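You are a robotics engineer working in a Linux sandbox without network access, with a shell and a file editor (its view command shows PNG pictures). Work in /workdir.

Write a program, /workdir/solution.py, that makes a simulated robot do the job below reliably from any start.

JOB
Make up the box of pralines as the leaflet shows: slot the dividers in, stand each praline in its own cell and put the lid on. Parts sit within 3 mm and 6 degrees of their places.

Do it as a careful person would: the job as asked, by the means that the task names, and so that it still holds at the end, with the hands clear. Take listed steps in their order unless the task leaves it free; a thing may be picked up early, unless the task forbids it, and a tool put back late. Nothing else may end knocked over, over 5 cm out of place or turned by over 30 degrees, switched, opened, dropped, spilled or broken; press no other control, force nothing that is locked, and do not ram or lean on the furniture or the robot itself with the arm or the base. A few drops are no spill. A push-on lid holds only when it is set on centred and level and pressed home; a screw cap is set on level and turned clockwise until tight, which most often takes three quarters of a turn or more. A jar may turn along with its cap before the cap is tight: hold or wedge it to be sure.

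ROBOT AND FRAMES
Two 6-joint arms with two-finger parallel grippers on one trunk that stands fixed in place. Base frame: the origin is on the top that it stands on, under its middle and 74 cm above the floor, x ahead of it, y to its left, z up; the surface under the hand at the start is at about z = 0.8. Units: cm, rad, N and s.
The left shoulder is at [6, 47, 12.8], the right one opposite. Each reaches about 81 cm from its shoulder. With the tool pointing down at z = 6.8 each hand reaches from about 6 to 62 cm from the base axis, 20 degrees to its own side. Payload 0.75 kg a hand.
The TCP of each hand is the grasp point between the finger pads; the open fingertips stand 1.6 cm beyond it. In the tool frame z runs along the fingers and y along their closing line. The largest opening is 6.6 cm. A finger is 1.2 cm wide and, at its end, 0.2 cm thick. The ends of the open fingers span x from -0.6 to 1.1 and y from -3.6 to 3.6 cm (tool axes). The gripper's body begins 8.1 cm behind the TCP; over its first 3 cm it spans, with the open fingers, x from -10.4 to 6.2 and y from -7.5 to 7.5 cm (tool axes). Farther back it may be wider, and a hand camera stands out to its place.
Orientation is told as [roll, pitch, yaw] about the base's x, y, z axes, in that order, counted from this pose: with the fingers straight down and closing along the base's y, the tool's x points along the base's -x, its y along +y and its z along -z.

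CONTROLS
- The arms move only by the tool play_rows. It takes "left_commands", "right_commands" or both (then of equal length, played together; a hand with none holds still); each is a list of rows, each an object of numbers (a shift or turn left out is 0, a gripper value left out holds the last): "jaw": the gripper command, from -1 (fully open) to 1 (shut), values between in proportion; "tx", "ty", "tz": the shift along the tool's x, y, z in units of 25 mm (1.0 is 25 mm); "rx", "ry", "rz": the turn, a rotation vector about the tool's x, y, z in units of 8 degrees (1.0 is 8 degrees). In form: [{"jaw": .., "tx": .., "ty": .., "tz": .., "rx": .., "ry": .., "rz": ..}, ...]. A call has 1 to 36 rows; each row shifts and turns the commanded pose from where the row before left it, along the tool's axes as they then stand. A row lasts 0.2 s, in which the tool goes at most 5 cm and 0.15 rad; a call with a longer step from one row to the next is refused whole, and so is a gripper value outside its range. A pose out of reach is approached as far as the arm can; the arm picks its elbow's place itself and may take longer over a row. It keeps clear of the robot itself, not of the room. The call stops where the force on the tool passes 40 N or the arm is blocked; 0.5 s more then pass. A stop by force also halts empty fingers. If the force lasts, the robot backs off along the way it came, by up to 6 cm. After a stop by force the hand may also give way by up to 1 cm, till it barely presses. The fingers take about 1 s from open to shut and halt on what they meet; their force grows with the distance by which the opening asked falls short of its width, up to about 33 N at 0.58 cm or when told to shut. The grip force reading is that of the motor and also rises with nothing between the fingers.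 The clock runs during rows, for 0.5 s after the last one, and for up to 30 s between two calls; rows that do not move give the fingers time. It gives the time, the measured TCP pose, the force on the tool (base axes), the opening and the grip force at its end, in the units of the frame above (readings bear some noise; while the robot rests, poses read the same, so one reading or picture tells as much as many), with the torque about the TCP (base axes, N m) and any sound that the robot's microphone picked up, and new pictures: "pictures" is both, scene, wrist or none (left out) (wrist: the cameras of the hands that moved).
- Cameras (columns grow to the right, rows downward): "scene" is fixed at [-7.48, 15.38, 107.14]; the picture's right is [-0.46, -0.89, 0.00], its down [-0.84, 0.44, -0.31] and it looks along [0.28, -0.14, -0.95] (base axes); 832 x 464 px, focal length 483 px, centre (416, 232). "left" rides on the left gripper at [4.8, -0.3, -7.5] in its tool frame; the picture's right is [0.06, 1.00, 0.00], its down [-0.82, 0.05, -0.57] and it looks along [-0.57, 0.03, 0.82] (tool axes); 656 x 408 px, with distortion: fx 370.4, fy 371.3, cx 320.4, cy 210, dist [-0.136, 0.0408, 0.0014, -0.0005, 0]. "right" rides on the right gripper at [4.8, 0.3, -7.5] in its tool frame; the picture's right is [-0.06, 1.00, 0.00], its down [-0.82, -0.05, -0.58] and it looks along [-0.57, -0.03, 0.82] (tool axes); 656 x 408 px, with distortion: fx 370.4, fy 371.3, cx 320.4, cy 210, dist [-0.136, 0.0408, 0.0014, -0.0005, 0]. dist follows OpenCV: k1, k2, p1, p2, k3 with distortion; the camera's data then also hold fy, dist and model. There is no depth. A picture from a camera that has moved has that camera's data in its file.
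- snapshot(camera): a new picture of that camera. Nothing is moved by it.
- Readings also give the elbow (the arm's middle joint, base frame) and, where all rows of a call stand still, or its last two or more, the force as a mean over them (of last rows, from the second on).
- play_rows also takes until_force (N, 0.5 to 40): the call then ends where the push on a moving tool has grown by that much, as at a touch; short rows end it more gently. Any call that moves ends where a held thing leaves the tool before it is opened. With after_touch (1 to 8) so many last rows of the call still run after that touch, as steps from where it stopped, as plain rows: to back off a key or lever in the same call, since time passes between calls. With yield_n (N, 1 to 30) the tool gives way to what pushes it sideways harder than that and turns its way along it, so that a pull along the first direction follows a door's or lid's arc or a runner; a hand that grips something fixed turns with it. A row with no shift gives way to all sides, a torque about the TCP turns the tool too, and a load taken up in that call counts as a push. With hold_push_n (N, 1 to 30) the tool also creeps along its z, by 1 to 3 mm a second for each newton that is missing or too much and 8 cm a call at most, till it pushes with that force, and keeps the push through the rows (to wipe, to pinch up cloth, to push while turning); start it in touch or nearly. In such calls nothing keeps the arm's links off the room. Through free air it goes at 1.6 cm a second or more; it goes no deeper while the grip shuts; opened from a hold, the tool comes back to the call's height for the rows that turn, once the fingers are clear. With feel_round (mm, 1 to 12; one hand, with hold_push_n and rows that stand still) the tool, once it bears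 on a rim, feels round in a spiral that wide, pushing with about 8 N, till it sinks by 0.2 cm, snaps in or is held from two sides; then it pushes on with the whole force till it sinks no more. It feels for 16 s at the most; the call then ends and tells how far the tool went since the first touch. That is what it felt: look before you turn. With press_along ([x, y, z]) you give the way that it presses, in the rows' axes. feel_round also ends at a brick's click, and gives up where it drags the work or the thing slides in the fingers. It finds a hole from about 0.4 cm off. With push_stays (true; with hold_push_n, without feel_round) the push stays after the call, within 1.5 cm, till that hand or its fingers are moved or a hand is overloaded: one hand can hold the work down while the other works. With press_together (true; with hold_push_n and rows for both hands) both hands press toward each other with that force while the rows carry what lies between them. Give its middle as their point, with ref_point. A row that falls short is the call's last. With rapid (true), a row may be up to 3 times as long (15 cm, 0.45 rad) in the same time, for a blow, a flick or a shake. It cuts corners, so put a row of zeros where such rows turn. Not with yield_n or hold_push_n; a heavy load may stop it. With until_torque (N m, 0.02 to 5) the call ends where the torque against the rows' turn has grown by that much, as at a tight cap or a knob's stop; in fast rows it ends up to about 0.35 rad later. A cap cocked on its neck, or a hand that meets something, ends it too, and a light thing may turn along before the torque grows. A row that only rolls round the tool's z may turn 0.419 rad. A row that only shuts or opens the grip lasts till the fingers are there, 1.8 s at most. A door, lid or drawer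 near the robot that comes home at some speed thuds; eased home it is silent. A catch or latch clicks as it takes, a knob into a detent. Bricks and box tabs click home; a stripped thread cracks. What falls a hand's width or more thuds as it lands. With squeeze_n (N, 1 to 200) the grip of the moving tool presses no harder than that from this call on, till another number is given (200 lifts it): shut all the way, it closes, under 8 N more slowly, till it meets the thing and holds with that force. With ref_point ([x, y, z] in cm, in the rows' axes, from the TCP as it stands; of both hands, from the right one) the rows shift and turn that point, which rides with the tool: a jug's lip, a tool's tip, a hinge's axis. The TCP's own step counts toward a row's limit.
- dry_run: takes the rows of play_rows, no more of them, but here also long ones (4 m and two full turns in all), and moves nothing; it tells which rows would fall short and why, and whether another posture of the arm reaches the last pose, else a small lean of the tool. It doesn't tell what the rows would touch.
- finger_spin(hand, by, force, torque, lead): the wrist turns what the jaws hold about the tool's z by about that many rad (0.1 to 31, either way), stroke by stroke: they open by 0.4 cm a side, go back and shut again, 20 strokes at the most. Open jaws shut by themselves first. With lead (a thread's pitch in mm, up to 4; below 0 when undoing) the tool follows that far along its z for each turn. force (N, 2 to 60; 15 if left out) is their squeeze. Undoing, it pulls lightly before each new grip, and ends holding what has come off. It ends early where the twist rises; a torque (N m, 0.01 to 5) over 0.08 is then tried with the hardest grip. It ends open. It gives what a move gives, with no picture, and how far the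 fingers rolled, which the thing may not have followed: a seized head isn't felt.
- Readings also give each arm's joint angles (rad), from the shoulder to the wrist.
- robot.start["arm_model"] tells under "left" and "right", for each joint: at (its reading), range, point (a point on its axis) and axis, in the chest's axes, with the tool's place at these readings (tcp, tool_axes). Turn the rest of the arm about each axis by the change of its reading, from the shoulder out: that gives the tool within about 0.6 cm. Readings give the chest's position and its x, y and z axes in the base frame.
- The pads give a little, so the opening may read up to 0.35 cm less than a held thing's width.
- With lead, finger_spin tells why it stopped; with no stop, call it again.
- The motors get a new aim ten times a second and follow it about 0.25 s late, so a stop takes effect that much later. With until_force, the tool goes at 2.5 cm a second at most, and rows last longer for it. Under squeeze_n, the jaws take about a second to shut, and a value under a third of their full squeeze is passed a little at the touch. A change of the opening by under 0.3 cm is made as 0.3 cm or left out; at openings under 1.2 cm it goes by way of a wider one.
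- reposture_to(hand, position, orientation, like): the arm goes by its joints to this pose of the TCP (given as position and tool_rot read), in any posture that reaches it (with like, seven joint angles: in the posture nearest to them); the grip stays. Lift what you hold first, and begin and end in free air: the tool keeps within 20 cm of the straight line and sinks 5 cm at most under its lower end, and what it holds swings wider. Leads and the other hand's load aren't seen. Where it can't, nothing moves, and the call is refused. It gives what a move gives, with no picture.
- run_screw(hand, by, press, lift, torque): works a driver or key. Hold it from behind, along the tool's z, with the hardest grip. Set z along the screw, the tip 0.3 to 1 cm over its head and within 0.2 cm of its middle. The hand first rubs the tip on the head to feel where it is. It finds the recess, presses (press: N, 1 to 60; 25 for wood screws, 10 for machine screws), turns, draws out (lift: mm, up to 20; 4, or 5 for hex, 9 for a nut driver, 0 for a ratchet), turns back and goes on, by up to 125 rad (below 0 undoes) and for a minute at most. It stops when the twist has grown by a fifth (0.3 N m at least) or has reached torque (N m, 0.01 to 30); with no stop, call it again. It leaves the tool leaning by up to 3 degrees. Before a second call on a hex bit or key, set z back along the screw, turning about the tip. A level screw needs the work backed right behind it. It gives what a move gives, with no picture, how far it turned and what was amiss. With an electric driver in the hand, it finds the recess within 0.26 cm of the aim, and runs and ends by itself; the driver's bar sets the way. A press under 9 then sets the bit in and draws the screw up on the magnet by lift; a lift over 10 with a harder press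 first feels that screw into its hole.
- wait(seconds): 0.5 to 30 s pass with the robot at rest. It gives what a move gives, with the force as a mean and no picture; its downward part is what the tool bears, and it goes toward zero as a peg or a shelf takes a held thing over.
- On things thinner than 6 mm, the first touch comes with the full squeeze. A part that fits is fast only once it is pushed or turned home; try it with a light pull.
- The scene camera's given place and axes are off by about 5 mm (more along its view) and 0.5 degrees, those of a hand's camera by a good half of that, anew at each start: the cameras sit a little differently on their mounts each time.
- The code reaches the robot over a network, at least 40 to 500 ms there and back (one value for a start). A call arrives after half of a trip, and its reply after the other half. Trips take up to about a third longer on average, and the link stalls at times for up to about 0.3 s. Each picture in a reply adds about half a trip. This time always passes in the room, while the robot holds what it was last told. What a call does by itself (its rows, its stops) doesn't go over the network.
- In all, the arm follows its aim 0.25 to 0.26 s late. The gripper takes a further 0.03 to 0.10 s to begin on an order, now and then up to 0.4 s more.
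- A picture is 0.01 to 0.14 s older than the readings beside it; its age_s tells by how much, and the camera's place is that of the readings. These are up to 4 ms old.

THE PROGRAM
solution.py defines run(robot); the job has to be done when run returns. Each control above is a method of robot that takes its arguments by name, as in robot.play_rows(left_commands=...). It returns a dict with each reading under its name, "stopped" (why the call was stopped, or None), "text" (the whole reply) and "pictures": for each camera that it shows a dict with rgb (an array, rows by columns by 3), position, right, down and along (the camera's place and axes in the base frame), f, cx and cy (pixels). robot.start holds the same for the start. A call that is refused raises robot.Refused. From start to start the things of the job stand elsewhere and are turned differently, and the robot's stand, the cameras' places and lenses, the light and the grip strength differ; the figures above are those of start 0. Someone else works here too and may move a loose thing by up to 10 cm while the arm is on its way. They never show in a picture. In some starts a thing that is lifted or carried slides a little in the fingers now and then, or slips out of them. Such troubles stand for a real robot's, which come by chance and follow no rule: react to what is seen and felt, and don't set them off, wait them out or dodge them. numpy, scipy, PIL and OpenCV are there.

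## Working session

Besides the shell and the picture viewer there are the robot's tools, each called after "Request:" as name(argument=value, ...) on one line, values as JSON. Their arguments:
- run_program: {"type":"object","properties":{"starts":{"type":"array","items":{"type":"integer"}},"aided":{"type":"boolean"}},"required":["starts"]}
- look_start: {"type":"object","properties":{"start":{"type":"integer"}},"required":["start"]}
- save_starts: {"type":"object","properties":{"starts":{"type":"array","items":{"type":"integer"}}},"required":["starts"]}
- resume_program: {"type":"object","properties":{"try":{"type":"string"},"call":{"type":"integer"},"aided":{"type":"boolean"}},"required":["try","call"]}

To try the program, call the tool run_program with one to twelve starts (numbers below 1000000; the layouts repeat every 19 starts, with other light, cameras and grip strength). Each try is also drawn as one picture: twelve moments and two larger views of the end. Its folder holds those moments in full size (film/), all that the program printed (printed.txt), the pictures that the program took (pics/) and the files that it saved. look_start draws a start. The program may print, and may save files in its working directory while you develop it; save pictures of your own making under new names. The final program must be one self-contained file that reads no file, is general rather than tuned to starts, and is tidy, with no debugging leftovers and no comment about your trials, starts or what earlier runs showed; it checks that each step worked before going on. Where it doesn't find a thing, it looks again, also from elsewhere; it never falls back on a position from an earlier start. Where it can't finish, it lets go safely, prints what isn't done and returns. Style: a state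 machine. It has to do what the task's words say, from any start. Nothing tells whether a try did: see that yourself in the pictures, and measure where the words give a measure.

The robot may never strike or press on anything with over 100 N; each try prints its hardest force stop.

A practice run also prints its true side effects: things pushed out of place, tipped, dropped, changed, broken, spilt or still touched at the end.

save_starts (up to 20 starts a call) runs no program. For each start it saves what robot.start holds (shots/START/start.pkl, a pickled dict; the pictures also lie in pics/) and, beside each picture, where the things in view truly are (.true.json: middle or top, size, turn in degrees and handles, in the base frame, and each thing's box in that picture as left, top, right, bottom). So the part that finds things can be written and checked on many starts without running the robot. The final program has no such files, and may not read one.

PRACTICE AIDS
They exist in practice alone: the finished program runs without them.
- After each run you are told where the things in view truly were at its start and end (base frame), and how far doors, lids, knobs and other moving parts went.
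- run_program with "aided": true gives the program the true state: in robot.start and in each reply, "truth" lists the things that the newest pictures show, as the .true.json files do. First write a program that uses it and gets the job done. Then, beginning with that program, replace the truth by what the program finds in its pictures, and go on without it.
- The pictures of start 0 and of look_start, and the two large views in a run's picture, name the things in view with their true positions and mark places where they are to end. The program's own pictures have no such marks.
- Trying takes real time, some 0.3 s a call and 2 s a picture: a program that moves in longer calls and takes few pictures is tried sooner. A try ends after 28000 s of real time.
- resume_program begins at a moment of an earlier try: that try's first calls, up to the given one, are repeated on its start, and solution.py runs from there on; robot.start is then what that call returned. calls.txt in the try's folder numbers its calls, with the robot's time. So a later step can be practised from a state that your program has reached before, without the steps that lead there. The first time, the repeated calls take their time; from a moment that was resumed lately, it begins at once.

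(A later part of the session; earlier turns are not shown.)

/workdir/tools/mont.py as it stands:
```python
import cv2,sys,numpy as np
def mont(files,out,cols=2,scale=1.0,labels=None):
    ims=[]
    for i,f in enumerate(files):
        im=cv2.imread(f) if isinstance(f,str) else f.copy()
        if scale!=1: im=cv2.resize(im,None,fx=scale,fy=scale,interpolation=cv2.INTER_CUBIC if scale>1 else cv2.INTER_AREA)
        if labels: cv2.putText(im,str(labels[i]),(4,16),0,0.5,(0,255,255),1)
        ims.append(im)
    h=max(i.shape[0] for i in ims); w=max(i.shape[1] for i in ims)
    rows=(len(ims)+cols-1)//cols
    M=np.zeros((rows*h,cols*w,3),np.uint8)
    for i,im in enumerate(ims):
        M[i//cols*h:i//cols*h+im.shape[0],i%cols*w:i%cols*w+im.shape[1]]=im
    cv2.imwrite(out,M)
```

```bash
cd /workdir && cat src/40_arm.py src/50_calibration.py
```

```text
# ---------------------------------------------------------------- arms

MOVING_JOINTS = [0, 1, 3, 4, 5, 6]
FRICTION = np.array([2.7, 11, 5, 3, 3, 2.5]) / 1000  # how far each joint trails its command
SAG = np.array([0, 15, 5, 0, 0, 0]) / 1000  # how far its load draws it off
WIDEST = 6.6
ROW_UNITS = np.repeat([2.5, np.radians(8)], 3)


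class Chain:
    """The kinematics of one arm."""

    def __init__(self, model, chest):
        self.home = np.array(model["at"])[MOVING_JOINTS]
        self.limits = np.array(model["range"])[MOVING_JOINTS]
        self.points = np.array(model["point"])[MOVING_JOINTS] + chest
        self.axes = unit(np.array(model["axis"])[MOVING_JOINTS])
        self.tool = shift(*(chest + model["tcp"]))
        self.tool[:3, :3] = Rotation.from_matrix(np.array(model["tool_axes"]).T).as_matrix()
        self.shoulder = self.points[1]
        self.wrist = apply(invert(self.tool), self.points[4])
        self.upper_arm, self.forearm = np.linalg.norm(np.diff(self.points[[1, 2, 4]], axis=0), axis=1)

    def links(self, joints):
        """How each link has moved from where it was at the start."""
        links = [np.eye(4)]
        for point, axis, angle in zip(self.points, self.axes, joints - self.home):
            link = turn(*(axis * angle))
            link[:3, 3] = point - link[:3, :3] @ point
            links.append(links[-1] @ link)
        return np.array(links[1:])

    def pose(self, joints):
        return self.links(joints)[-1] @ self.tool

    def jacobian(self, joints):
        links = self.links(joints)
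        axes = np.einsum("nij,nj->ni", links[:, :3, :3], self.axes)
        points = np.einsum("nij,nj->ni", links[:, :3, :3], self.points) + links[:, :3, 3]
        return np.r_[np.cross(axes, (links[-1] @ self.tool)[:3, 3] - points).T, axes.T]

    def solve(self, pose, joints):
        """The joint angles next to the given ones that put the tool at pose."""
        for _ in range(25):
            jacobian, error = self.jacobian(joints), difference(pose, self.pose(joints))
            step = np.linalg.solve(jacobian.T @ jacobian + 1e-5 * np.eye(6), jacobian.T @ error)
            joints = joints + step * 0.4 / max(0.4, np.abs(step).max())
            if np.abs(step).max() < 1e-4:
                break
        return joints

    def slack(self, pose):
        """How far the arm is from being stretched out with the tool at pose."""
        return self.upper_arm + self.forearm - np.linalg.norm(apply(pose, self.wrist) - self.shoulder)

    def reaches(self, pose, spare=0.8):
        """Whether a pose is well within the joints' ranges and away from a straight wrist."""
        wrist = apply(pose, self.wrist) - self.shoulder
        length, outward = np.linalg.norm(wrist), unit(wrist * [1, 1, 0])
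        if length > self.upper_arm + self.forearm - spare or wrist @ outward < 10:
            return False
        pitch = np.arcsin(wrist[2] / length) - np.arccos(
            (length ** 2 + self.forearm ** 2 - self.upper_arm ** 2) / (2 * length * self.forearm))
        forearm = np.cos(pitch) * outward + np.sin(pitch) * UP
        bend_axis = np.cross(forearm, pose[:3, 2])
        return (0.3 < np.arccos(forearm @ pose[:3, 2]) < 2.08 and bend_axis @ np.cross(UP, outward) > 0.15
                and unit(bend_axis) @ pose[:3, 1] > -0.9)

    def to_polar(self, pose):
        """A pose as radius, bearing and height about the shoulder, with the tool's lean and twist."""
        place = pose[:3, 3] - self.shoulder * [1, 1, 0]
        facing = turn(z=-bearing(place)) @ pose
        axis = np.cross(-UP, facing[:3, 2])
        lean = unit(axis) * np.arccos(np.clip(-facing[2, 2], -1, 1))
        twist = bearing(-(turn(*-lean) @ facing)[:3, 0])
        return np.array([np.hypot(*place[:2]), bearing(place), place[2], lean[0], lean[1], twist])

    def from_polar(self, polar):
        radius, angle, height, lean_x, lean_y, twist = polar
        return (on_table(*self.shoulder[:2], angle) @ shift(radius, 0, height) @ turn(lean_x, lean_y)
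                @ turn(z=twist) @ POINTING_DOWN)


class Arm:
    """One arm, moved by true poses: its joint errors and the lag from friction are made up for."""

    def __init__(self, robot, name):
        self.robot, self.name = robot, name
        self.side = 1 if name == "left" else -1
        self.chain = Chain(robot.start["arm_model"][name], np.array(robot.start["chest position"]))
        self.joint_errors = np.zeros(6)
        self.read(robot.start)
        self.command = self.joints
        self.ways = np.zeros(6)
        self.mount = to_pose(MOUNTS[name])

    def read(self, reply):
        self.reading = shift(*reply[f"{self.name}_position"])
        self.reading[:3, :3] = Rotation.from_euler("xyz", reply[f"{self.name}_tool_rot"]).as_matrix()
        self.reading = self.reading @ POINTING_DOWN
        self.joints = self.chain.solve(self.reading, np.array(reply[f"{self.name}_joint angles"])[MOVING_JOINTS])
        self.opening = reply[f"{self.name}_opening"]
        self.grip_force = reply[f"{self.name}_grip_force"]
        self.reply = reply  #D

    @property
    def pose(self):
        return self.chain.pose(self.joints + self.joint_errors)

    def play(self, rows, **options):
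        for first in range(0, len(rows), 36):
            reply = self.robot.play_rows(**{f"{self.name}_commands": rows[first:first + 36]}, **options)
            self.read(reply)
            if reply["stopped"]:
                self.command = self.joints
                raise Setback(f"the {self.name} arm was stopped: {reply['stopped']}")

    def joints_for(self, pose):
        """The readings at which the tool is truly at a pose."""
        return self.chain.solve(pose, self.joints + self.joint_errors) - self.joint_errors

    def command_for(self, joints, ways):
        """The command under which the joints, moving in the given ways, come to these angles."""
        load = np.hypot(*(apply(self.chain.pose(joints), self.chain.wrist) - self.chain.shoulder)[:2]) / 42
        return joints - SAG * [0, load, 1, 1, 1, 1] + ways * FRICTION * [1, load, 1, 1, 1, 1]

    def follow(self, path, trust=0.7):
        """Go through joint angles, and put a share of what is missed at the end down to drift of the command."""
        rows, last, ways = [], self.joints, np.zeros(6)
        for joints in path:
            change = joints - last
            moving = np.abs(change) > np.where(change * self.ways < 0, 0.001 + 0.35 * FRICTION, 0.0015)
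            self.ways = np.where(moving, np.sign(change), self.ways)
            ways, last = np.where(moving, self.ways, ways), np.where(moving, joints, last)
            command = np.where(ways != 0, self.command_for(joints, ways), self.command)
            step = to_vector(invert(self.chain.pose(self.command)) @ self.chain.pose(command)) / ROW_UNITS
            pieces = int(max(np.linalg.norm(step[:3]) / 1.9, np.linalg.norm(step[3:]) / 1.0)) + 1
            rows += [dict(zip(("tx", "ty", "tz", "rx", "ry", "rz"), (step / pieces).tolist()))] * pieces
            self.command = command
        self.play(rows + [{}])
        if trust:
            LAGS.append((self.name, self.joints.copy(), ways, self.joints - path[-1], len(rows), STATE["tag"]))  #D
            self.command = np.clip(self.command + trust * np.abs(ways) * (self.joints - path[-1]),
                                   self.command_for(self.joints, -1.5), self.command_for(self.joints, 1.5))

    def move(self, *goals, speed=2.5, **options):
        """Go along straight lines through poses, at speed cm a row, easing into the last."""
        path, pose, joints = [], self.pose, self.joints + self.joint_errors
        for goal in goals:
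            change = difference(goal, pose)
            count = int(np.ceil(max(np.linalg.norm(change[:3]) / speed, np.linalg.norm(change[3:]) / 0.1, 1)))
            shares = np.arange(1, count + 1) / count
            if goal is goals[-1]:
                shares = np.r_[shares[:-1], 1 - 0.4 / count, 1 - 0.12 / count, 1]
            for share in shares:
                joints = self.chain.solve(self.within_reach(nudge(pose, share * change)), joints)
                path.append(joints - self.joint_errors)
            pose = goal
        self.follow(path, **options)

    def travel(self, goal, height, speed=3.5, **options):
        """Swing round the shoulder to a pose, no lower on the way than height."""
        start, end = (self.chain.to_polar(pose) for pose in (self.pose, goal))
        corners = [start.copy(), end.copy()]
        for corner in corners:
            corner[2] = max(corner[2], height)
        count = int(np.ceil(np.abs((corners[1] - corners[0]) / [3, 0.06, 3, 0.08, 0.08, 0.1]).max() * 3.5 / speed))
        poses = [self.chain.from_polar(polar) for polar in np.linspace(*corners, count + 1)]
        self.move(*poses[int(start[2] >= height):len(poses) - int(end[2] >= height)], goal, speed=speed * 1.3, **options)

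    def approach(self, goal, tolerance=0.07, tries=5, origin=UP):
        """Come to a pose from a little way off, again and again, until the tool is close enough to it."""
        target = self.joints_for(goal)
        run_up = self.joints_for(self.within_reach(shift(*origin) @ goal)) - target
        run_up = np.where(run_up < 0, -1, 1) * np.maximum(np.abs(run_up), 0.008)
        for count in range(tries):
            self.follow([target + share * run_up for share in (1, 1, 1, 0.7, 0.45, 0.2, 0)], 1.4 / (2 + count))
            error = difference(goal, self.pose)
            if np.abs(error * [1, 1, 0.4, 4, 4, 8]).max() < tolerance * (1 + 0.15 * count):
                break
        note("  approach", count + 1, error * np.repeat([10, 57.3], 3))  #D
        self.check_arrival(goal, 0.8)

    def check_arrival(self, goal, tolerance):
        if np.linalg.norm(difference(goal, self.pose)[:3]) > tolerance:
            self.command = self.joints
            raise Setback(f"the {self.name} hand did not get to its place")

    def viewpoint(self, target, gap, twist=0.0, lean=0.0):
        """A pose from which the camera looks at a place, twisted and leant from looking outward."""
        pose = tool_at((0, 0, 0), bearing(target - self.chain.shoulder) + twist, lean)
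        camera = pose @ self.mount
        return self.within_reach(shift(*(target - camera[:3, 3] - gap * camera[:3, 2])) @ pose, 1.5)

    def within_reach(self, pose, spare=0.4):
        """The pose, drawn level towards the shoulder as far as needed."""
        inward = unit((self.chain.shoulder - apply(pose, self.chain.wrist)) * [1, 1, 0])
        for _ in range(5):
            pose = shift(*(inward * max(0.0, spare - self.chain.slack(pose)))) @ pose
        return pose

    def open_to(self, width):
        self.play([{"jaw": float(np.clip(1 - 2 * width / WIDEST, -1, 1))}])

    def squeeze(self, force):
        self.play([{"jaw": 1.0}], squeeze_n=force)

    def look(self):
        picture = Picture(self.robot.snapshot(camera=self.name)["pictures"][self.name], self)
        record(picture)  #D
        return picture


MOUNTS = {"left": np.array([4.625, -0.19, -7.629, -0.49, -0.462, 1.46]),
          "right": np.array([4.688, 0.236, -7.522, -0.469, -0.499, 1.574])}
# ---------------------------------------------------------------- calibration

class Calibration:
    """Joint errors of the arms and places of the fixed things, from sightings by the hand cameras."""

    def __init__(self, arms):
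        self.arms = arms
        self.places = {}
        self.sightings = []

    def pose_of(self, name):
        return on_table(*self.places[name])

    def add(self, name, picture, fit):
        chain, joints, thing = picture.arm.chain, picture.joints + picture.arm.joint_errors, self.pose_of(name)
        slides, turns = chain.jacobian(joints).reshape(2, 3, 6)
        slides = slides + np.cross(turns.T, thing[:3, 3] - chain.pose(joints)[:3, 3]).T
        play = 0.0015 * np.r_[thing[:3, :3].T @ slides, thing[:3, :3].T @ turns]
        spread = np.linalg.inv(fit.information) + play @ play.T + np.diag(np.repeat([0.03, 0.001], 3) ** 2)
        self.sightings.append((name, picture.arm, picture.joints, fit.pose, np.linalg.inv(np.linalg.cholesky(spread))))
        self.solve()

    def solve(self):
        names = list(self.places)
        reaches = [arm.chain.jacobian(arm.chain.home)[:3] for arm in self.arms]

        def unpack(values):
            return dict(zip(self.arms, values[:12].reshape(2, 6))), dict(zip(names, values[12:].reshape(-1, 3)))

        def misses(values):
            errors, places = unpack(values)
            rows = [values[:12] / 0.045, (values[12:] - start[12:]) / 100]
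            rows += [reach @ errors[arm] / 0.7 for arm, reach in zip(self.arms, reaches)]
            for name, arm, joints, seen, weight in self.sightings:
                camera = arm.chain.pose(joints + errors[arm]) @ arm.mount
                rows.append(weight @ to_vector(invert(camera @ seen) @ on_table(*places[name])))
            return np.concatenate(rows)

        start = np.concatenate([arm.joint_errors for arm in self.arms] + [self.places[name] for name in names])
        result = least_squares(misses, start, jac=lambda v: numeric_jacobian(misses, v), x_scale="jac",
                               loss="soft_l1", f_scale=2.5, max_nfev=20, ftol=1e-4)
        errors, self.places = unpack(result.x)
        self.residual = result.fun[18 + 3 * len(names):].reshape(-1, 6)  #D
        for arm in self.arms:
            arm.joint_errors = errors[arm]
```

```bash
cd /workdir && cat src/60_room.py src/90_job.py; cat build.py
```

```text
# ---------------------------------------------------------------- keeping clear

HAND_BODY = np.array([*product(np.linspace(-10.4, 6.2, 6), np.linspace(-7.5, 7.5, 5), (-8.1, -11.1)),
                      *product((-5, 0, 5), (-5, 0, 5), (-15, -19, -23)),
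                      *product((-2.9, 1.8), (-6.5, 0, 6.5), (-5.5,)), (6.5, 0, -6.0)])
HAND = np.r_[HAND_BODY, [(0, y, z) for y in (-2, 2) for z in (-2.5, 1.5)]]
TIPS = shift(0.22, 0, 1.55)  # the middle of the fingertips in the tool's frame
LEAFLET_LEAN, LEAFLET_WIDTH = np.radians(33), 41
POSTS = [(0, 0, 3.5), (6, 47, 6.5), (6, -47, 6.5)]  # x, y and radius of the trunk and of the arms' feet


def finger_points(opening):
    """Points on the edges of the last 3 cm of both fingers, in the tool's frame."""
    return np.array([(x, side * (opening / 2 + y), 1.55 - back) for back in (0, 0.15, 0.3, 0.5, 0.75, 1, 1.5, 2.2, 3) for side in (1, -1)
                     for x in (-0.38 - 0.3 * back, 0.22, 0.8 + 0.19 * back) for y in (0, 0.2 + 0.44 * back)])


def gap_between_hands(one, other):
    return np.linalg.norm(apply(one, HAND)[:, None] - apply(other, HAND), axis=2).min()


def on_map(chart, places):
    return sample(chart, ((np.asarray(places)[..., :2] - MAP[0, 0, :2]) / MAP_STEP)[..., ::-1])


def distances_to(mask):
    return MAP_STEP * cv2.distanceTransform((~mask).astype(np.uint8), cv2.DIST_L2, 5)


class Room:
    """The table as seen in a set of pictures: where it is bare, and where the slab, the leaflet and the wall are."""

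    def __init__(self, pictures, box):
        self.box = box
        views = [(picture.arm, *picture.from_above(0.7)) for picture in pictures]
        bare, known = np.zeros((2, *MAP.shape[:2]), bool)
        for arm, rgb, seen in views:
            usual = np.median(np.concatenate([np.log(own[mask] + 4) for owner, own, mask in views if owner is arm]) @ [1, -1, 0])
            logs = cv2.GaussianBlur(np.log(rgb + 4), (0, 0), 0.8)
            bare |= seen & (logs @ [1, -1, 0] < min(usual, -0.06) + 0.05) & (logs @ [0, 1, -1] < 0.5) & (logs @ [0, 1, -1] > 0)
            known |= seen
        bulky = cv2.morphologyEx((known & ~bare).astype(np.uint8), cv2.MORPH_OPEN, np.ones((17, 17), np.uint8)) > 0
        self.gaps = distances_to(bulky) - distances_to(~bulky)
        self.elbow_room = distances_to(bulky | ~known)
        self.far_end = MAP[bare.sum(1) > 60, 0, 0].max()
        self.leaflet = self.find_leaflet()
        self.debug = bare, known, bulky  #D

    def find_leaflet(self):
        """The middle of the foot of the leaflet, which is the first bulky thing behind the box."""
        def first(places, covered):
            return places[((on_map(self.gaps, apply(self.box, places)) < 0) == covered).argmax()]

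        foot = np.median([first(np.linspace((13, y, 0), (45, y, 0), 129), True)[0] for y in range(-8, 9, 2)])
        end = first(np.linspace((foot + 2, 0, 0), (foot + 2, -LEAFLET_WIDTH, 0), 165), False)[1]
        return self.box @ shift(foot, end + LEAFLET_WIDTH / 2)

    def is_open(self, place):
        """Whether a loose thing may stand at a place, rather than it being part of the leaflet or of the box's holder."""
        x, y, _ = apply(invert(self.leaflet), place)
        across, along, _ = np.abs(apply(invert(self.box), place))
        return (x < -0.5 or abs(y) > LEAFLET_WIDTH / 2 + 1) and (across > 9.2 or along > 11.2) and place[0] < self.far_end

    def in_box(self, place):
        return (np.abs(apply(invert(self.box), place))[:2] < (6.3, 8.3)).all()

    def is_clear(self, tool, margin=1.3):
        """Whether a hand keeps clear of the table, the wall, the robot's posts and the leaflet."""
        body = apply(tool, HAND_BODY)
        x, y, z = apply(invert(self.leaflet), np.r_[body, apply(tool, [(0, -4, 1.6), (0, 4, 1.6)])]).T
        by_leaflet = (z * np.sin(LEAFLET_LEAN) - x * np.cos(LEAFLET_LEAN) < margin) & (np.abs(y) < LEAFLET_WIDTH / 2 + margin) & (z < 26)
        low = body[body[:, 2] < 19]
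        return not (by_leaflet.any() or any((np.hypot(low[:, 0] - x, low[:, 1] - y) < radius + margin).any() for x, y, radius in POSTS)
                    or body[:, 2].min() < 2.7 + margin or body[:, 0].max() > self.far_end - margin)

    def finger_room(self, tool, opening, others):
        """The least gap between the open fingers and the table, the slab, the box and other pralines."""
        points = apply(tool, finger_points(opening))
        x, y, z = apply(invert(self.box), points).T
        to_walls = np.minimum(np.abs(wrap(x - PITCH / 2, PITCH)), np.abs(wrap(y, PITCH))) - 0.11
        gaps = [points[:, 2], np.maximum(on_map(self.gaps, points), points[:, 2] - SLAB),
                np.max([to_walls, z - RIM, np.abs(x) - 6.6, np.abs(y) - 8.6], 0)]
        gaps += [np.linalg.norm(points - other.place, axis=1) - 1.6 for other in others if distance(other.place, tool[:3, 3]) < 9]
        return np.min(gaps)

    def free_places(self, things):
        """Places on the bare table with room to work at."""
        places = MAP[::8, ::8].reshape(-1, 3)
        free = on_map(self.elbow_room, places) > 3.5
        for thing in things:
            free &= np.linalg.norm((places - thing.place)[:, :2], axis=1) > (14 if thing.kind is LID else 6)
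        return [place for place in places[free] if self.is_open(place)]
# ---------------------------------------------------------------- the job

SURVEY = {"left": [(14, 14, 0.3), (36, 4, 0.5), (46, 20, 0.3), (44, 38, 0), (22, 30, 0.3)],
          "right": [(14, -10, -0.3), (36, -6, -0.5), (46, -20, -0.3), (44, -42, 0), (28, -44, 0), (22, -26, -0.3)]}


class Job:
    def __init__(self, robot):
        self.robot = robot
        self.left, self.right = self.arms = [Arm(robot, "left"), Arm(robot, "right")]
        self.calibration = Calibration(self.arms)
        self.slotted = []
        self.grip = None

    # ---- looking

    def park(self, arm):
        arm.travel(tool_at((33, 42 * arm.side, 26), 0, 0.1), 18)

    def overview(self):
        """Pictures from the scene camera and from both hands, wherever they are."""
        scene = Picture(self.robot.snapshot(camera="scene")["pictures"]["scene"])
        record(scene)  #D
        return [scene] + [arm.look() for arm in self.arms]

    def sight(self, arm, name, shape, view, span=1.0):
        """Look at a fixed thing from a viewpoint and, if it is there, calibrate by it."""
        arm.travel(arm.viewpoint(self.calibration.pose_of(name)[:3, 3] + 2 * UP, *view), 8)
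        picture = arm.look()
        pose = invert(picture.pose) @ self.calibration.pose_of(name)
        fit = shape.search(picture, pose, span)
        note(name, arm.name, picture.index, fit.share, fit.agreeing, mm(difference(picture.pose @ fit.pose, self.calibration.pose_of(name))))  #D
        if fit.share > 0.75 and fit.agreeing > 60:
            self.calibration.add(name, picture, fit)
            return True
        return False

    def locate(self, picture, name, shape):
        """The pose of a fixed thing as a hand sees it from where it is now."""
        expected = self.calibration.pose_of(name)
        fit = shape.fit(picture, invert(picture.pose) @ expected, (0.15, 0.006), (6, 4, 3, 2))
        note("  locate", name, picture.index, fit.share, fit.agreeing, mm(difference(picture.arm.pose, picture.pose @ fit.pose @ invert(expected) @ picture.arm.pose))[:3])  #D
        return picture.pose @ fit.pose if fit.agreeing > 25 else expected

    # ---- states

    def set_up_cameras(self):
        for arm in self.arms:
            self.park(arm)
            wide = arm.look()
            arm.open_to(1.4)
            arm.mount = fit_mount([wide, arm.look()], arm.mount)
            arm.open_to(WIDEST)
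        return self.find_box

    def find_box(self):
        self.pictures = self.overview()
        patches = sorted((patch for p in self.pictures for patch in blue_patches(p)), key=lambda patch: -patch[3])
        for patch in patches[:4]:
            self.calibration.places["box"] = np.array(patch[:3])
            if self.sight(self.right, "box", BoxShape(), (32, 0, -0.1), 3.5):
                return self.calibrate
        raise Setback("the box was not found")

    def calibrate(self):
        for arm in (self.right, self.left):
            seen = arm is self.right or self.sight(arm, "box", BoxShape(), (32, 0, -0.1), 3.5)
            for view in ((27, -0.6, 0), (25, 0.7, 0), (24, 0, 0.3)):
                seen += self.sight(arm, "box", BoxShape(), view, (3.5, 2, 1, 1)[seen])
            if seen < 3:
                raise Setback(f"the {arm.name} hand does not see the box well")
            if arm is self.right:
                self.park(arm)
        return self.survey

    def survey(self):
        """Look over the whole table with both hands."""
        STATE["tag"] = "survey"  #D
        self.pictures = []
        for arm in (self.left, self.right):
            for x, y, twist in SURVEY[arm.name]:
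                arm.travel(arm.viewpoint(np.array([x, y, 0.0]), 35, twist, -0.25), 18)
                self.pictures.append(arm.look())
            self.park(arm)
        return self.find_rack

    def find_rack(self):
        box, shape = self.calibration.places["box"], RackShape(DIVIDERS)
        patches = [patch for p in self.pictures for patch in wooden_patches(p) if distance(patch, box) > 15]
        for patch in sorted(patches, key=lambda patch: distance(patch, box))[:4]:
            self.calibration.places["rack"] = np.r_[patch[:2], box[2]]
            if self.sight(self.left, "rack", shape, (28, 0, -0.1), 3) and self.sight(self.left, "rack", shape, (22, -0.9, 0)):
                return self.post_watch
        raise Setback("the rack was not found")

    def divider_grip(self, divider):
        """The tool's pose in the divider's frame: as upright as the arm's reach allows."""
        slot = shift(z=4) @ self.calibration.pose_of("box") @ divider.in_box
        pinch = shift(0, -1.0 if divider.long else 0, DIVIDER_HEIGHT - 0.95)
        grips = [pinch @ tool_at((0, 0, 0), -np.pi / 2, lean) @ shift(-0.22, 0, -1.55) for lean in np.radians([0, 8, 16, 24, 30])]
        return next((grip for grip in grips if self.left.chain.reaches(slot @ grip, 2.5)), grips[-1])

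    def post_watch(self):
        """Set the right hand where it sees the face of the next dividers and is out of the left one's way."""
        box, long = self.calibration.pose_of("box"), DIVIDERS[len(self.slotted)].long
        work = [shift(z=rise) @ box @ d.in_box @ self.divider_grip(d) for d in DIVIDERS if d.long == long for rise in (0, d.show_height + 1)]
        twist = self.calibration.places["box"][2] + (0.7 if long else 1.5) - bearing(box[:3, 3] - self.right.chain.shoulder)
        views = [self.right.viewpoint(box[:3, 3] + 2.5 * UP, gap, twist, 0.25) for gap in range(28, 46)]
        view = next((view for view in views if min(gap_between_hands(view, pose) for pose in work) > 5), views[-1])
        note("watch gap", 28 + [v is view for v in views].index(True))  #D
        self.right.travel(view, 14)
        return self.take_divider

    def take_divider(self):
        divider, arm = DIVIDERS[len(self.slotted)], self.left
        STATE["tag"] = f"div{len(self.slotted)}"  #D
        grip = self.divider_grip(divider)
        arm.open_to(1.8)
        arm.travel(shift(z=1.6) @ self.calibration.pose_of("rack") @ divider.in_rack @ grip, 8)
        slot = self.locate(arm.look(), "rack", RackShape(DIVIDERS[len(self.slotted):])) @ divider.in_rack
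        arm.approach(slot @ grip, 0.12, 3)
        arm.squeeze(200)
        note("  grip", arm.opening, arm.grip_force)  #D
        self.grip = to_pose(to_vector(invert(slot) @ arm.pose @ invert(grip)) * [0, 1, 1, 1, 0, 0]) @ grip
        arm.move(shift(z=3) @ arm.pose, speed=1)
        return self.slot_divider

    def watch_divider(self, divider, box, expected, spans=()):
        """Fit the divider as the right hand sees it, near an expected pose in the box."""
        picture, tool = self.right.look(), invert(box) @ self.left.pose
        seen = invert(picture.pose) @ self.locate(picture, "box", BoxShape(self.slotted))
        fit = fit_divider(picture, seen, self.slotted, divider, expected, tool, spans)
        LOG[-1]["extra"] = dict(box=seen, div=fit.pose, k=len(self.slotted), tool=tool)  #D
        note("  watch", fit.share, fit.agreeing, "slip", mm(to_vector(self.grip @ invert(tool) @ fit.pose))[1:4], "at", mm(to_vector(invert(divider.in_box) @ fit.pose)))  #D
        return fit

    def slot_divider(self):
        """Lead the lower end of the tilted divider into its slot and against the wall, then level the divider down."""
        divider, arm = DIVIDERS[len(self.slotted)], self.left
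        box, tilt = self.calibration.pose_of("box"), 0.5 / divider.half_length

        def tool_for(along, height, pitch):
            return box @ divider.in_box @ shift(0, along, height) @ turn(x=pitch) @ self.grip

        arm.travel(tool_for(0.3, divider.show_height, tilt), min(9, arm.pose[2, 3] + 1))
        box = self.locate(arm.look(), "box", BoxShape(self.slotted))
        tool = invert(box) @ arm.pose
        held = self.watch_divider(divider, box, tool @ invert(self.grip), (0.6, 1.5))
        if held.share < 0.6 or held.agreeing < 25:
            raise Setback("the divider is not in the fingers")
        slip = to_vector(invert(held.pose) @ tool @ invert(self.grip)) * [0, 1, 1, 1, 0, 0]
        self.grip = to_pose(slip * np.where(np.abs(slip) < [1, 0.12, 0.12, 0.008, 1, 1], 0.5, 1)) @ self.grip
        if not divider.long:
            arm.move(tool_for(0.3, 3.5, tilt))
            box = self.locate(arm.look(), "box", BoxShape(self.slotted))
        above, inside = tool_for(0.2, 2.75, tilt), tool_for(-0.18, 1.0, tilt)
        arm.approach(above, origin=unit(difference(above, inside)[:3]))
        arm.move(inside, speed=0.2, trust=0)
        note("  P3", mm(to_vector(invert(inside @ invert(self.grip)) @ arm.pose @ invert(self.grip))), arm.reply["left_wrist_force"])  #D
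        arm.move(tool_for(-0.03, 0.5, 0), tool_for(0.03, -0.45, 0), speed=0.25, trust=0)
        note("  P4", mm(to_vector(invert(box @ divider.in_box) @ arm.pose @ invert(self.grip))), arm.reply["left_wrist_force"])  #D
        if difference(arm.pose, tool_for(0, 0, 0))[2] > 0.3 or not is_seated(
                divider, self.watch_divider(divider, box, divider.in_box)):
            arm.move(tool_for(0, 3.3, 0), speed=0.6, trust=0)
            raise Setback("the divider did not go into its slots")
        arm.open_to(1.3)
        arm.move(shift(z=4) @ arm.pose, speed=1)
        self.slotted.append(divider)
        if len(self.slotted) == len(DIVIDERS):
            return self.finish
        return self.take_divider if DIVIDERS[len(self.slotted)].long == divider.long else self.post_watch

    def finish(self):
        self.park(self.right)
        self.left.open_to(WIDEST)
        self.left.travel(self.left.viewpoint(self.calibration.pose_of("box")[:3, 3], 25), 8)
        self.left.look()
        self.park(self.left)


def is_seated(divider, fit):
    offset = to_vector(invert(divider.in_box) @ fit.pose)
    return fit.share > 0.55 and offset[2] + abs(offset[3]) * divider.half_length < 0.22


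def run(robot):
    robot = Spy(robot)  #D
    job = Job(robot)
    state, setbacks = job.set_up_cameras, 0
    try:  #D
      while state and setbacks < 5:
        try:
            note("STATE", state.__name__, robot.calls, robot.clock)  #D
            state, setbacks = state(), 0
        except Setback as setback:
            setbacks += 1
            print("SETBACK", setback)
    finally:  #D
        robot.save(); note('calls', robot.calls, 'clock', robot.clock)  #D
        print(" " * 3000)  #D
import sys,glob,re
final='final' in sys.argv
extra=[a for a in sys.argv[1:] if a.endswith('.py')]
parts=sorted(glob.glob('/workdir/src/[0-9]*.py'))
if extra: parts=[p for p in parts if not p.endswith('_job.py')]+extra
if final: parts=[p for p in parts if 'debug' not in p]
txt='\n\n\n'.join(open(p).read().strip('\n') for p in parts)+'\n'
if final: txt=''.join(l for l in txt.splitlines(True) if not l.rstrip().endswith('#D'))
open('/workdir/lib_only.py' if 'lib' in sys.argv else '/workdir/solution.py','w').write(txt)
```

```bash
cd /workdir && cat tools/dev.py tools/pral.py t35.py
```

```text
import sys,glob,pickle,time,os
sys.path.insert(0,'/workdir/tools')
for _p in sorted(glob.glob('/workdir/src/[0-9]*.py')):
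    exec(compile(open(_p).read(),_p,'exec'))
from mont import mont
np.set_printoptions(suppress=True,linewidth=220,precision=2)
class FakeRobot:
    def __init__(s,st): s.start=st
def survey(n):
    st,rk,log=pickle.load(open(f'/workdir/runs/005_start{n}/log.pkl','rb'));rb=FakeRobot(st)
    arms={c:Arm(rb,c) for c in('left','right')};pics=[]
    for l in log:
        a=arms.get(l['cam'])
        if a:a.read(l['read'])
        p=Picture(l['pic'],a);p.tag=l['tag'];p.truth=l['truth'];pics.append(p)
    return st,rk,arms,pics
def bgr(pic,g=.7): return np.ascontiguousarray((255*(np.clip(pic.rgb[...,::-1],0,255)/255.)**g).astype(np.uint8))
def dots(im,uv,col=(0,255,0),s=1,r=1):
    for u in uv: cv2.circle(im,tuple(np.round(((u+.5)*s-.5)*8).astype(int)),int(r*8),col,-1,cv2.LINE_AA,3)
    return im
def overlay(pic,shape,pose,s=1):
    im=cv2.resize(bgr(pic),None,fx=s,fy=s,interpolation=cv2.INTER_CUBIC)
    P,D=shape.visible_edges(pic,pose,.2)
    return dots(im,pic.project(apply(pose,P)),s=s,r=.8)[::-1,::-1].copy()
def load(run):
    """pictures of a run, lazily"""
    d=glob.glob(f'/workdir/runs/{run}')[0];st,log=pickle.load(open(d+'/log.pkl','rb'));rb=FakeRobot(st)
    files=sorted(glob.glob(d+'/pics/*.png'),key=lambda f:int(os.path.basename(f).split('_')[0]));files=[f for f in files if not os.path.basename(f).startswith('000')]
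    import copy
    arms={c:Arm(rb,c) for c in('left','right')}
    def get(i,final=False):
        l=log[i];rgb=cv2.imread(files[i])[...,::-1].copy();assert int(rgb.sum())==l['sum'],(files[i],len(files),len(log))
        a=None
        if l['cam']!='scene':
            a=copy.copy(arms[l['cam']]);m=[x for x in log if x['cam']==l['cam']][-1] if final else l
            a.joints=l['joints'];a.opening=l['opening'];a.joint_errors=m['errors'];a.mount=m['mount']
        p=Picture(dict(l['data'],rgb=rgb),a);p.tag=l['tag'];p.truth=l['truth'];p.extra=l['extra'];return p
    return st,log,get
def show(run,idx,cols=3,scale=.8,out='/workdir/v/a.png',box=None,g=.8):
    st,log,get=load(run);ims=[]
    for i in idx:
        p=get(i);im=bgr(p,g);im=im[::-1,::-1] if p.arm else im
        if box: im=im[box[1]:box[3],box[0]:box[2]]
        ims.append(np.ascontiguousarray(im))
    mont(ims,out,cols=cols,scale=scale,labels=[f"{i} {log[i]['tag']}" for i in idx])
exec(open('/workdir/tools/dev.py').read())
KN={k.name.split()[0]:k for k in KINDS}
def close_pics():
    f='/workdir/close_pics.pkl'
    out=[];cache={}
    for run,i,t in pickle.load(open('/workdir/close.pkl','rb')):
        if 'lid' in t['name']: continue
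        if run not in cache: cache[run]=load(run)
        out.append((run,i,t,cache[run][2]))
    return out
def guess_centre(p,t):
    """pixel of the colour blob nearest to the true place"""
    u=p.pixels(np.array(t['centre']));k=t['name'].split()[0];T=p.tones
    ch={'dark':-T[...,1]*1.5+T[...,0]*.7,'cherry':T[...,0]-T[...,1],'pistachio':T[...,1]-T[...,2],'layered':T[...,1]*.8+T[...,0]*.5-T[...,2]*1.15}[k]
    r=1.4*370/np.linalg.norm(p.pose[:3,3]-t['centre']);n=int(1.4*r);Y,X=np.mgrid[-n:n+1,-n:n+1];d=np.hypot(X,Y)
    K=(d<.95*r)/(d<.95*r).sum()-((d>1.05*r)&(d<1.4*r))/((d>1.05*r)&(d<1.4*r)).sum()
    s=cv2.filter2D(ch,-1,K.astype(np.float32));Y,X=np.mgrid[:s.shape[0],:s.shape[1]];s[np.hypot(X-u[0],Y-u[1])>50]=-9
    return np.array(np.unravel_index(s.argmax(),s.shape)[::-1],float)
def tilts(n=150):
    k=np.arange(n)+.5;th=np.arccos(1-2*k/n);ph=k*2.39996
    return np.array([np.eye(4),turn(x=np.pi)]+[turn(z=b)@turn(y=a) for a,b in zip(th,ph)])
def deg(pose): return int(round(np.degrees(tilt_of(pose))))
def draw(p,kind,pose,half=62,s=3,g=.7):
    rel=invert(p.pose)@pose;tr,pc=kind.visible(pose[None],p.pose[:3,3]);uv=p.project(apply(rel,kind.points[pc]))
    u=p.project(rel[:3,3]).round().astype(int);u=np.clip(u,0,p.size)
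    im=cv2.copyMakeBorder(bgr(p,g),120,120,120,120,cv2.BORDER_CONSTANT)[u[1]+120-half:u[1]+120+half,u[0]+120-half:u[0]+120+half]
    im=cv2.resize(im,None,fx=s,fy=s,interpolation=cv2.INTER_CUBIC)
    return np.ascontiguousarray(dots(im,uv-u+half,(255,255,0),s,1)[::-1,::-1])

def groups():
    G={}
    for run,i,t,get in close_pics(): G.setdefault((run,t['name'].split()[0],tuple(t['centre']),t['tilt']),[]).append((i,t,get))
    return G

def all_truth(st,log):
    T={}
    for l in [dict(truth=st.get('truth'))]+log:
        for t in l['truth'] or []:
            if 'divider' not in t['name']: T[t['name'],round(t['centre'][0]),round(t['centre'][1])]=t
    return list(T.values())
RUNS=['016_start25','016_start20','016_start22','016_start26','016_start36','017_start30','017_start37','017_start56']
exec(open('tools/pral.py').read())
ims=[]
for run in RUNS[:6]:
    st,log,get=load(run);bc={'25':(21,0),'20':(21,0),'36':(31,-5)}.get(run[-2:],(31,10))
    pics=[get(i,True) for i,l in enumerate(log) if l['tag']=='survey'][:11];t0=time.time()
    R=Room(pics,shift(*bc));bare,known,bulky=R.debug
    print(run,R.leaflet[:2,3]-bc,R.far_end,round(time.time()-t0,1),[(round(b.place[0]),round(b.place[1]),round(b.merit,1)) for p in pics for b in spot_blobs(p,[LID],4.2) if R.is_open(b.place)])
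    im=np.zeros(bare.shape+(3,),np.uint8);im[known]=(200,200,200);im[bare]=(60,130,60);im[bulky]=(60,60,200)
    for q in R.free_places([]): im[int((q[0]+10)*4),int((q[1]+66)*4)]=255
    ims.append(np.ascontiguousarray(im[::-1,::-1]))
mont(ims,'v/a.png',cols=3,scale=1)
```

```bash
cd /workdir && sed -i 's/for k in KINDS/for k in PRALINES/' tools/pral.py && python t35.py
```

```text
016_start25 [21.75  8.5 ] 61.75 0.2 [(37, 32, np.float32(1.2)), (37, 32, np.float32(3.0)), (37, 32, np.float32(2.8)), (37, 32, np.float32(3.1))]
016_start20 [21.75  8.5 ] 62.25 0.2 [(34, 30, np.float32(1.8)), (34, 30, np.float32(3.1)), (34, 30, np.float32(2.5)), (34, 30, np.float32(2.9)), (34, 36, np.float32(1.0)), (34, 30, np.float32(3.0)), (34, -39, np.float32(1.6)), (34, -41, np.float32(1.7)), (32, -41, np.float32(1.8)), (22, -14, np.float32(1.4))]
016_start22 [22.   9.5] 69.75 0.2 [(50, 46, np.float32(3.2)), (52, 41, np.float32(1.2))]
016_start26 [22.    7.75] 69.75 0.2 [(44, 34, np.float32(1.4)), (46, 41, np.float32(3.3)), (44, 34, np.float32(1.1)), (44, 36, np.float32(1.1)), (32, -2, np.float32(1.5))]
016_start36 [17.    5.75] 69.75 0.2 [(25, 7, np.float32(1.5)), (28, 7, np.float32(1.4)), (33, 7, np.float32(1.4)), (54, 28, np.float32(3.0)), (58, 25, np.float32(1.4)), (55, 28, np.float32(2.9)), (58, 26, np.float32(1.4)), (30, 8, np.float32(1.7))]
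017_start30 [21.5 -4. ] 69.75 0.1 [(53, 42, np.float32(3.3)), (28, -4, np.float32(1.8))]
```

View /workdir/v/a.png

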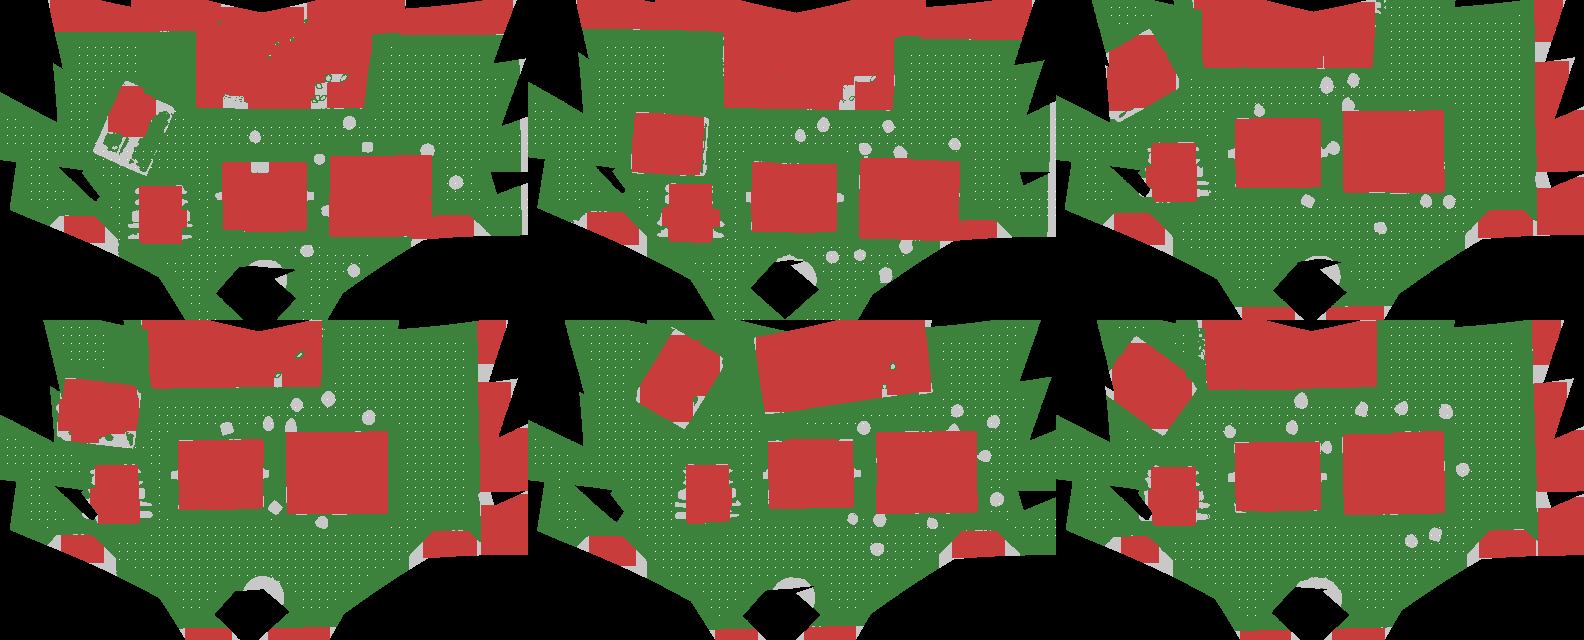

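View /workdir/start0/pics/000_scene.png

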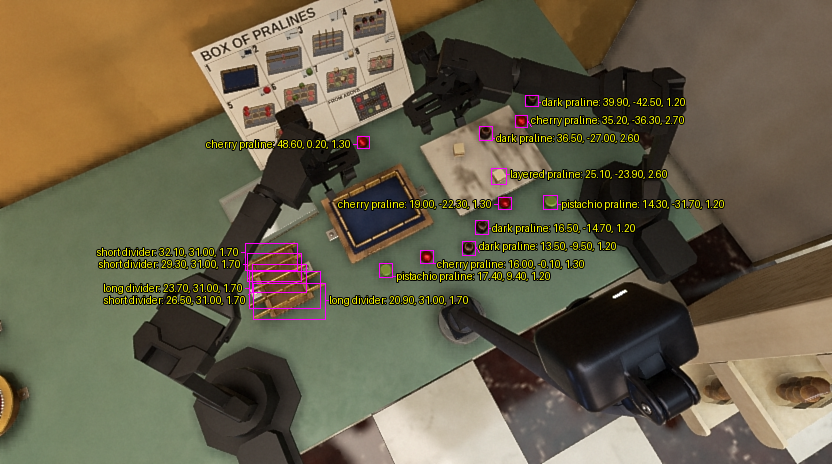

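```bash
cd /workdir && cat t33.py; echo -----; cat t34.py; echo ----; cat exp5.py | head -90
```

```text
exec(open('tools/pral.py').read())
ims=[];labs=[]
for run,i in [('017_start56',79),('017_start56',81),('017_start30',75),('016_start25',18)]:
    st,log,get=load(run);p=get(i,True);p.rgb=p.data['rgb'].astype(np.float32);im=bgr(p,.8)[::-1,::-1]
    b={79:(60,110,560,408),81:(120,110,620,408),75:(60,110,560,408),18:(156,110,656,408)}[i]
    ims.append(np.ascontiguousarray(im[b[1]:b[3],b[0]:b[2]]));labs.append(f"{run[-2:]}:{i}")
mont(ims,'v/a.png',cols=2,scale=1.6,labels=labs)
-----
exec(open('tools/pral.py').read())
def lid(v):
    L,W,r0,r1,z1,r2,z2,r3,z3,r4,H=v;z=-H/2
    lines=[[(s*2.2,t*W,z),(s*L,t*W,z)] for s in(1,-1) for t in(1,-1)]+[[(s*L,-W,z),(s*L,W,z)] for s in(1,-1)]
    return Body(24,[(r0,0,0),(r1,z1,0),(r2,z2,0),(r3,z3,0),(r4,H,0)],.5,lines)
v=np.array([9,.4,1.0,1.5,.5,1.6,1.15,1.45,1.8,.9,2.3])
data=[]
for run,idx in [('017_start56',(79,80,81)),('017_start30',(75,76,77))]:
    st,log,get=load(run);t=log[idx[0]]['extra']['thing'];data.append([[get(i,True) for i in idx],t,None])
    s=[get(i,True) for i,l in enumerate(log) if l['tag']=='survey'][3];data.append([[s],t,None])
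def init(b):
    for d in data:
        t=d[1];st=[shift(*(np.r_[t['centre'][:2],4.15]+o))@turn(z=np.radians(t['yaw'])) for o in lattice((1,.33),(1,.33),(.3,.3))]
        P,S=fit_body(d[0],b,st,(1,1,.3,.003,.003,.05));d[2]=P[S.argmax()];d[3:]=[S.max()]
def total(v):
    b=lid(v);return sum(len(d[0])*fit_body(d[0],b,[d[2]],(1,1,.3,.003,.003,.05),(4,3,3))[1][0] for d in data)
for step in(.15,.08,.2,.04,.02):
    init(lid(v));best=total(v)
    for k in list(range(len(v)))*2:
        for sg in(1,-1):
            while True:
                q=v.copy();q[k]+=sg*step*(.3 if k==1 else 1);x=total(q) if (np.diff([0,q[4],q[6],q[8],q[10]])>0).all() else -9
                if x>best:best,v=x,q
                else:break
    print(round(best,1),v)
b=lid(v);init(b);ims=[]
for ps,t,P,S in data:
    print(P[:3,3]-t['centre'],'ribbon z',round(P[2,3]-v[-1]/2,2),np.degrees(bearing(P[:3,0])),t['yaw'],S)
    for p in ps[:2]: ims.append(draw(p,b,P,110,2))
mont(ims,'v/a.png',cols=3,scale=1)
----
# ---------------------------------------------------------------- the job

SURVEY = {"left": [(14, 14, 0.3), (36, 4, 0.5), (46, 20, 0.3), (44, 38, 0), (22, 30, 0.3)],
          "right": [(14, -10, -0.3), (36, -6, -0.5), (46, -20, -0.3), (44, -42, 0), (28, -44, 0), (22, -26, -0.3)]}


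class Job:
    def __init__(self, robot):
        self.robot = robot
        self.left, self.right = self.arms = [Arm(robot, "left"), Arm(robot, "right")]
        self.calibration = Calibration(self.arms)
        self.slotted = []
        self.grip = None

    # ---- looking

    def park(self, arm):
        arm.travel(tool_at((33, 42 * arm.side, 26), 0, 0.1), 18)

    def overview(self):
        """Pictures from the scene camera and from both hands, wherever they are."""
        scene = Picture(self.robot.snapshot(camera="scene")["pictures"]["scene"])
        record(scene)  #D
        return [scene] + [arm.look() for arm in self.arms]

    def sight(self, arm, name, shape, view, span=1.0):
        """Look at a fixed thing from a viewpoint and, if it is there, calibrate by it."""
        arm.travel(arm.viewpoint(self.calibration.pose_of(name)[:3, 3] + 2 * UP, *view), 8)
        picture = arm.look()
        pose = invert(picture.pose) @ self.calibration.pose_of(name)
        fit = shape.search(picture, pose, span)
        note(name, arm.name, picture.index, fit.share, fit.agreeing, mm(difference(picture.pose @ fit.pose, self.calibration.pose_of(name))))  #D
        if fit.share > 0.75 and fit.agreeing > 60:
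            self.calibration.add(name, picture, fit)
            return True
        return False

    def locate(self, picture, name, shape):
        """The pose of a fixed thing as a hand sees it from where it is now."""
        expected = self.calibration.pose_of(name)
        fit = shape.fit(picture, invert(picture.pose) @ expected, (0.15, 0.006), (6, 4, 3, 2))
        note("  locate", name, picture.index, fit.share, fit.agreeing, mm(difference(picture.arm.pose, picture.pose @ fit.pose @ invert(expected) @ picture.arm.pose))[:3])  #D
        return picture.pose @ fit.pose if fit.agreeing > 25 else expected

    # ---- states

    def set_up_cameras(self):
        for arm in self.arms:
            self.park(arm)
            wide = arm.look()
            arm.open_to(1.4)
            arm.mount = fit_mount([wide, arm.look()], arm.mount)
            arm.open_to(WIDEST)
        return self.find_box

    def find_box(self):
        self.pictures = self.overview()
        patches = sorted((patch for p in self.pictures for patch in blue_patches(p)), key=lambda patch: -patch[3])
        for patch in patches[:4]:
            self.calibration.places["box"] = np.array(patch[:3])
            if self.sight(self.right, "box", BoxShape(), (32, 0, -0.1), 3.5):
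                return self.calibrate
        raise Setback("the box was not found")

    def calibrate(self):
        for arm in (self.right, self.left):
            seen = arm is self.right or self.sight(arm, "box", BoxShape(), (32, 0, -0.1), 3.5)
            for view in ((27, -0.6, 0), (25, 0.7, 0), (24, 0, 0.3)):
                seen += self.sight(arm, "box", BoxShape(), view, (3.5, 2, 1, 1)[seen])
            if seen < 3:
                raise Setback(f"the {arm.name} hand does not see the box well")
            if arm is self.right:
                self.park(arm)
        return self.survey

    def survey(self):
        """Look over the whole table with both hands."""
        STATE["tag"] = "survey"  #D
        self.pictures = []
        for arm in (self.left, self.right):
            for x, y, twist in SURVEY[arm.name]:
                arm.travel(arm.viewpoint(np.array([x, y, 0.0]), 35, twist, -0.25), 18)
                self.pictures.append(arm.look())
            self.park(arm)
        return self.find_rack

    def find_rack(self):
        box, shape = self.calibration.places["box"], RackShape(DIVIDERS)
        patches = [patch for p in self.pictures for patch in wooden_patches(p) if distance(patch, box) > 15]
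        for patch in sorted(patches, key=lambda patch: distance(patch, box))[:4]:
```

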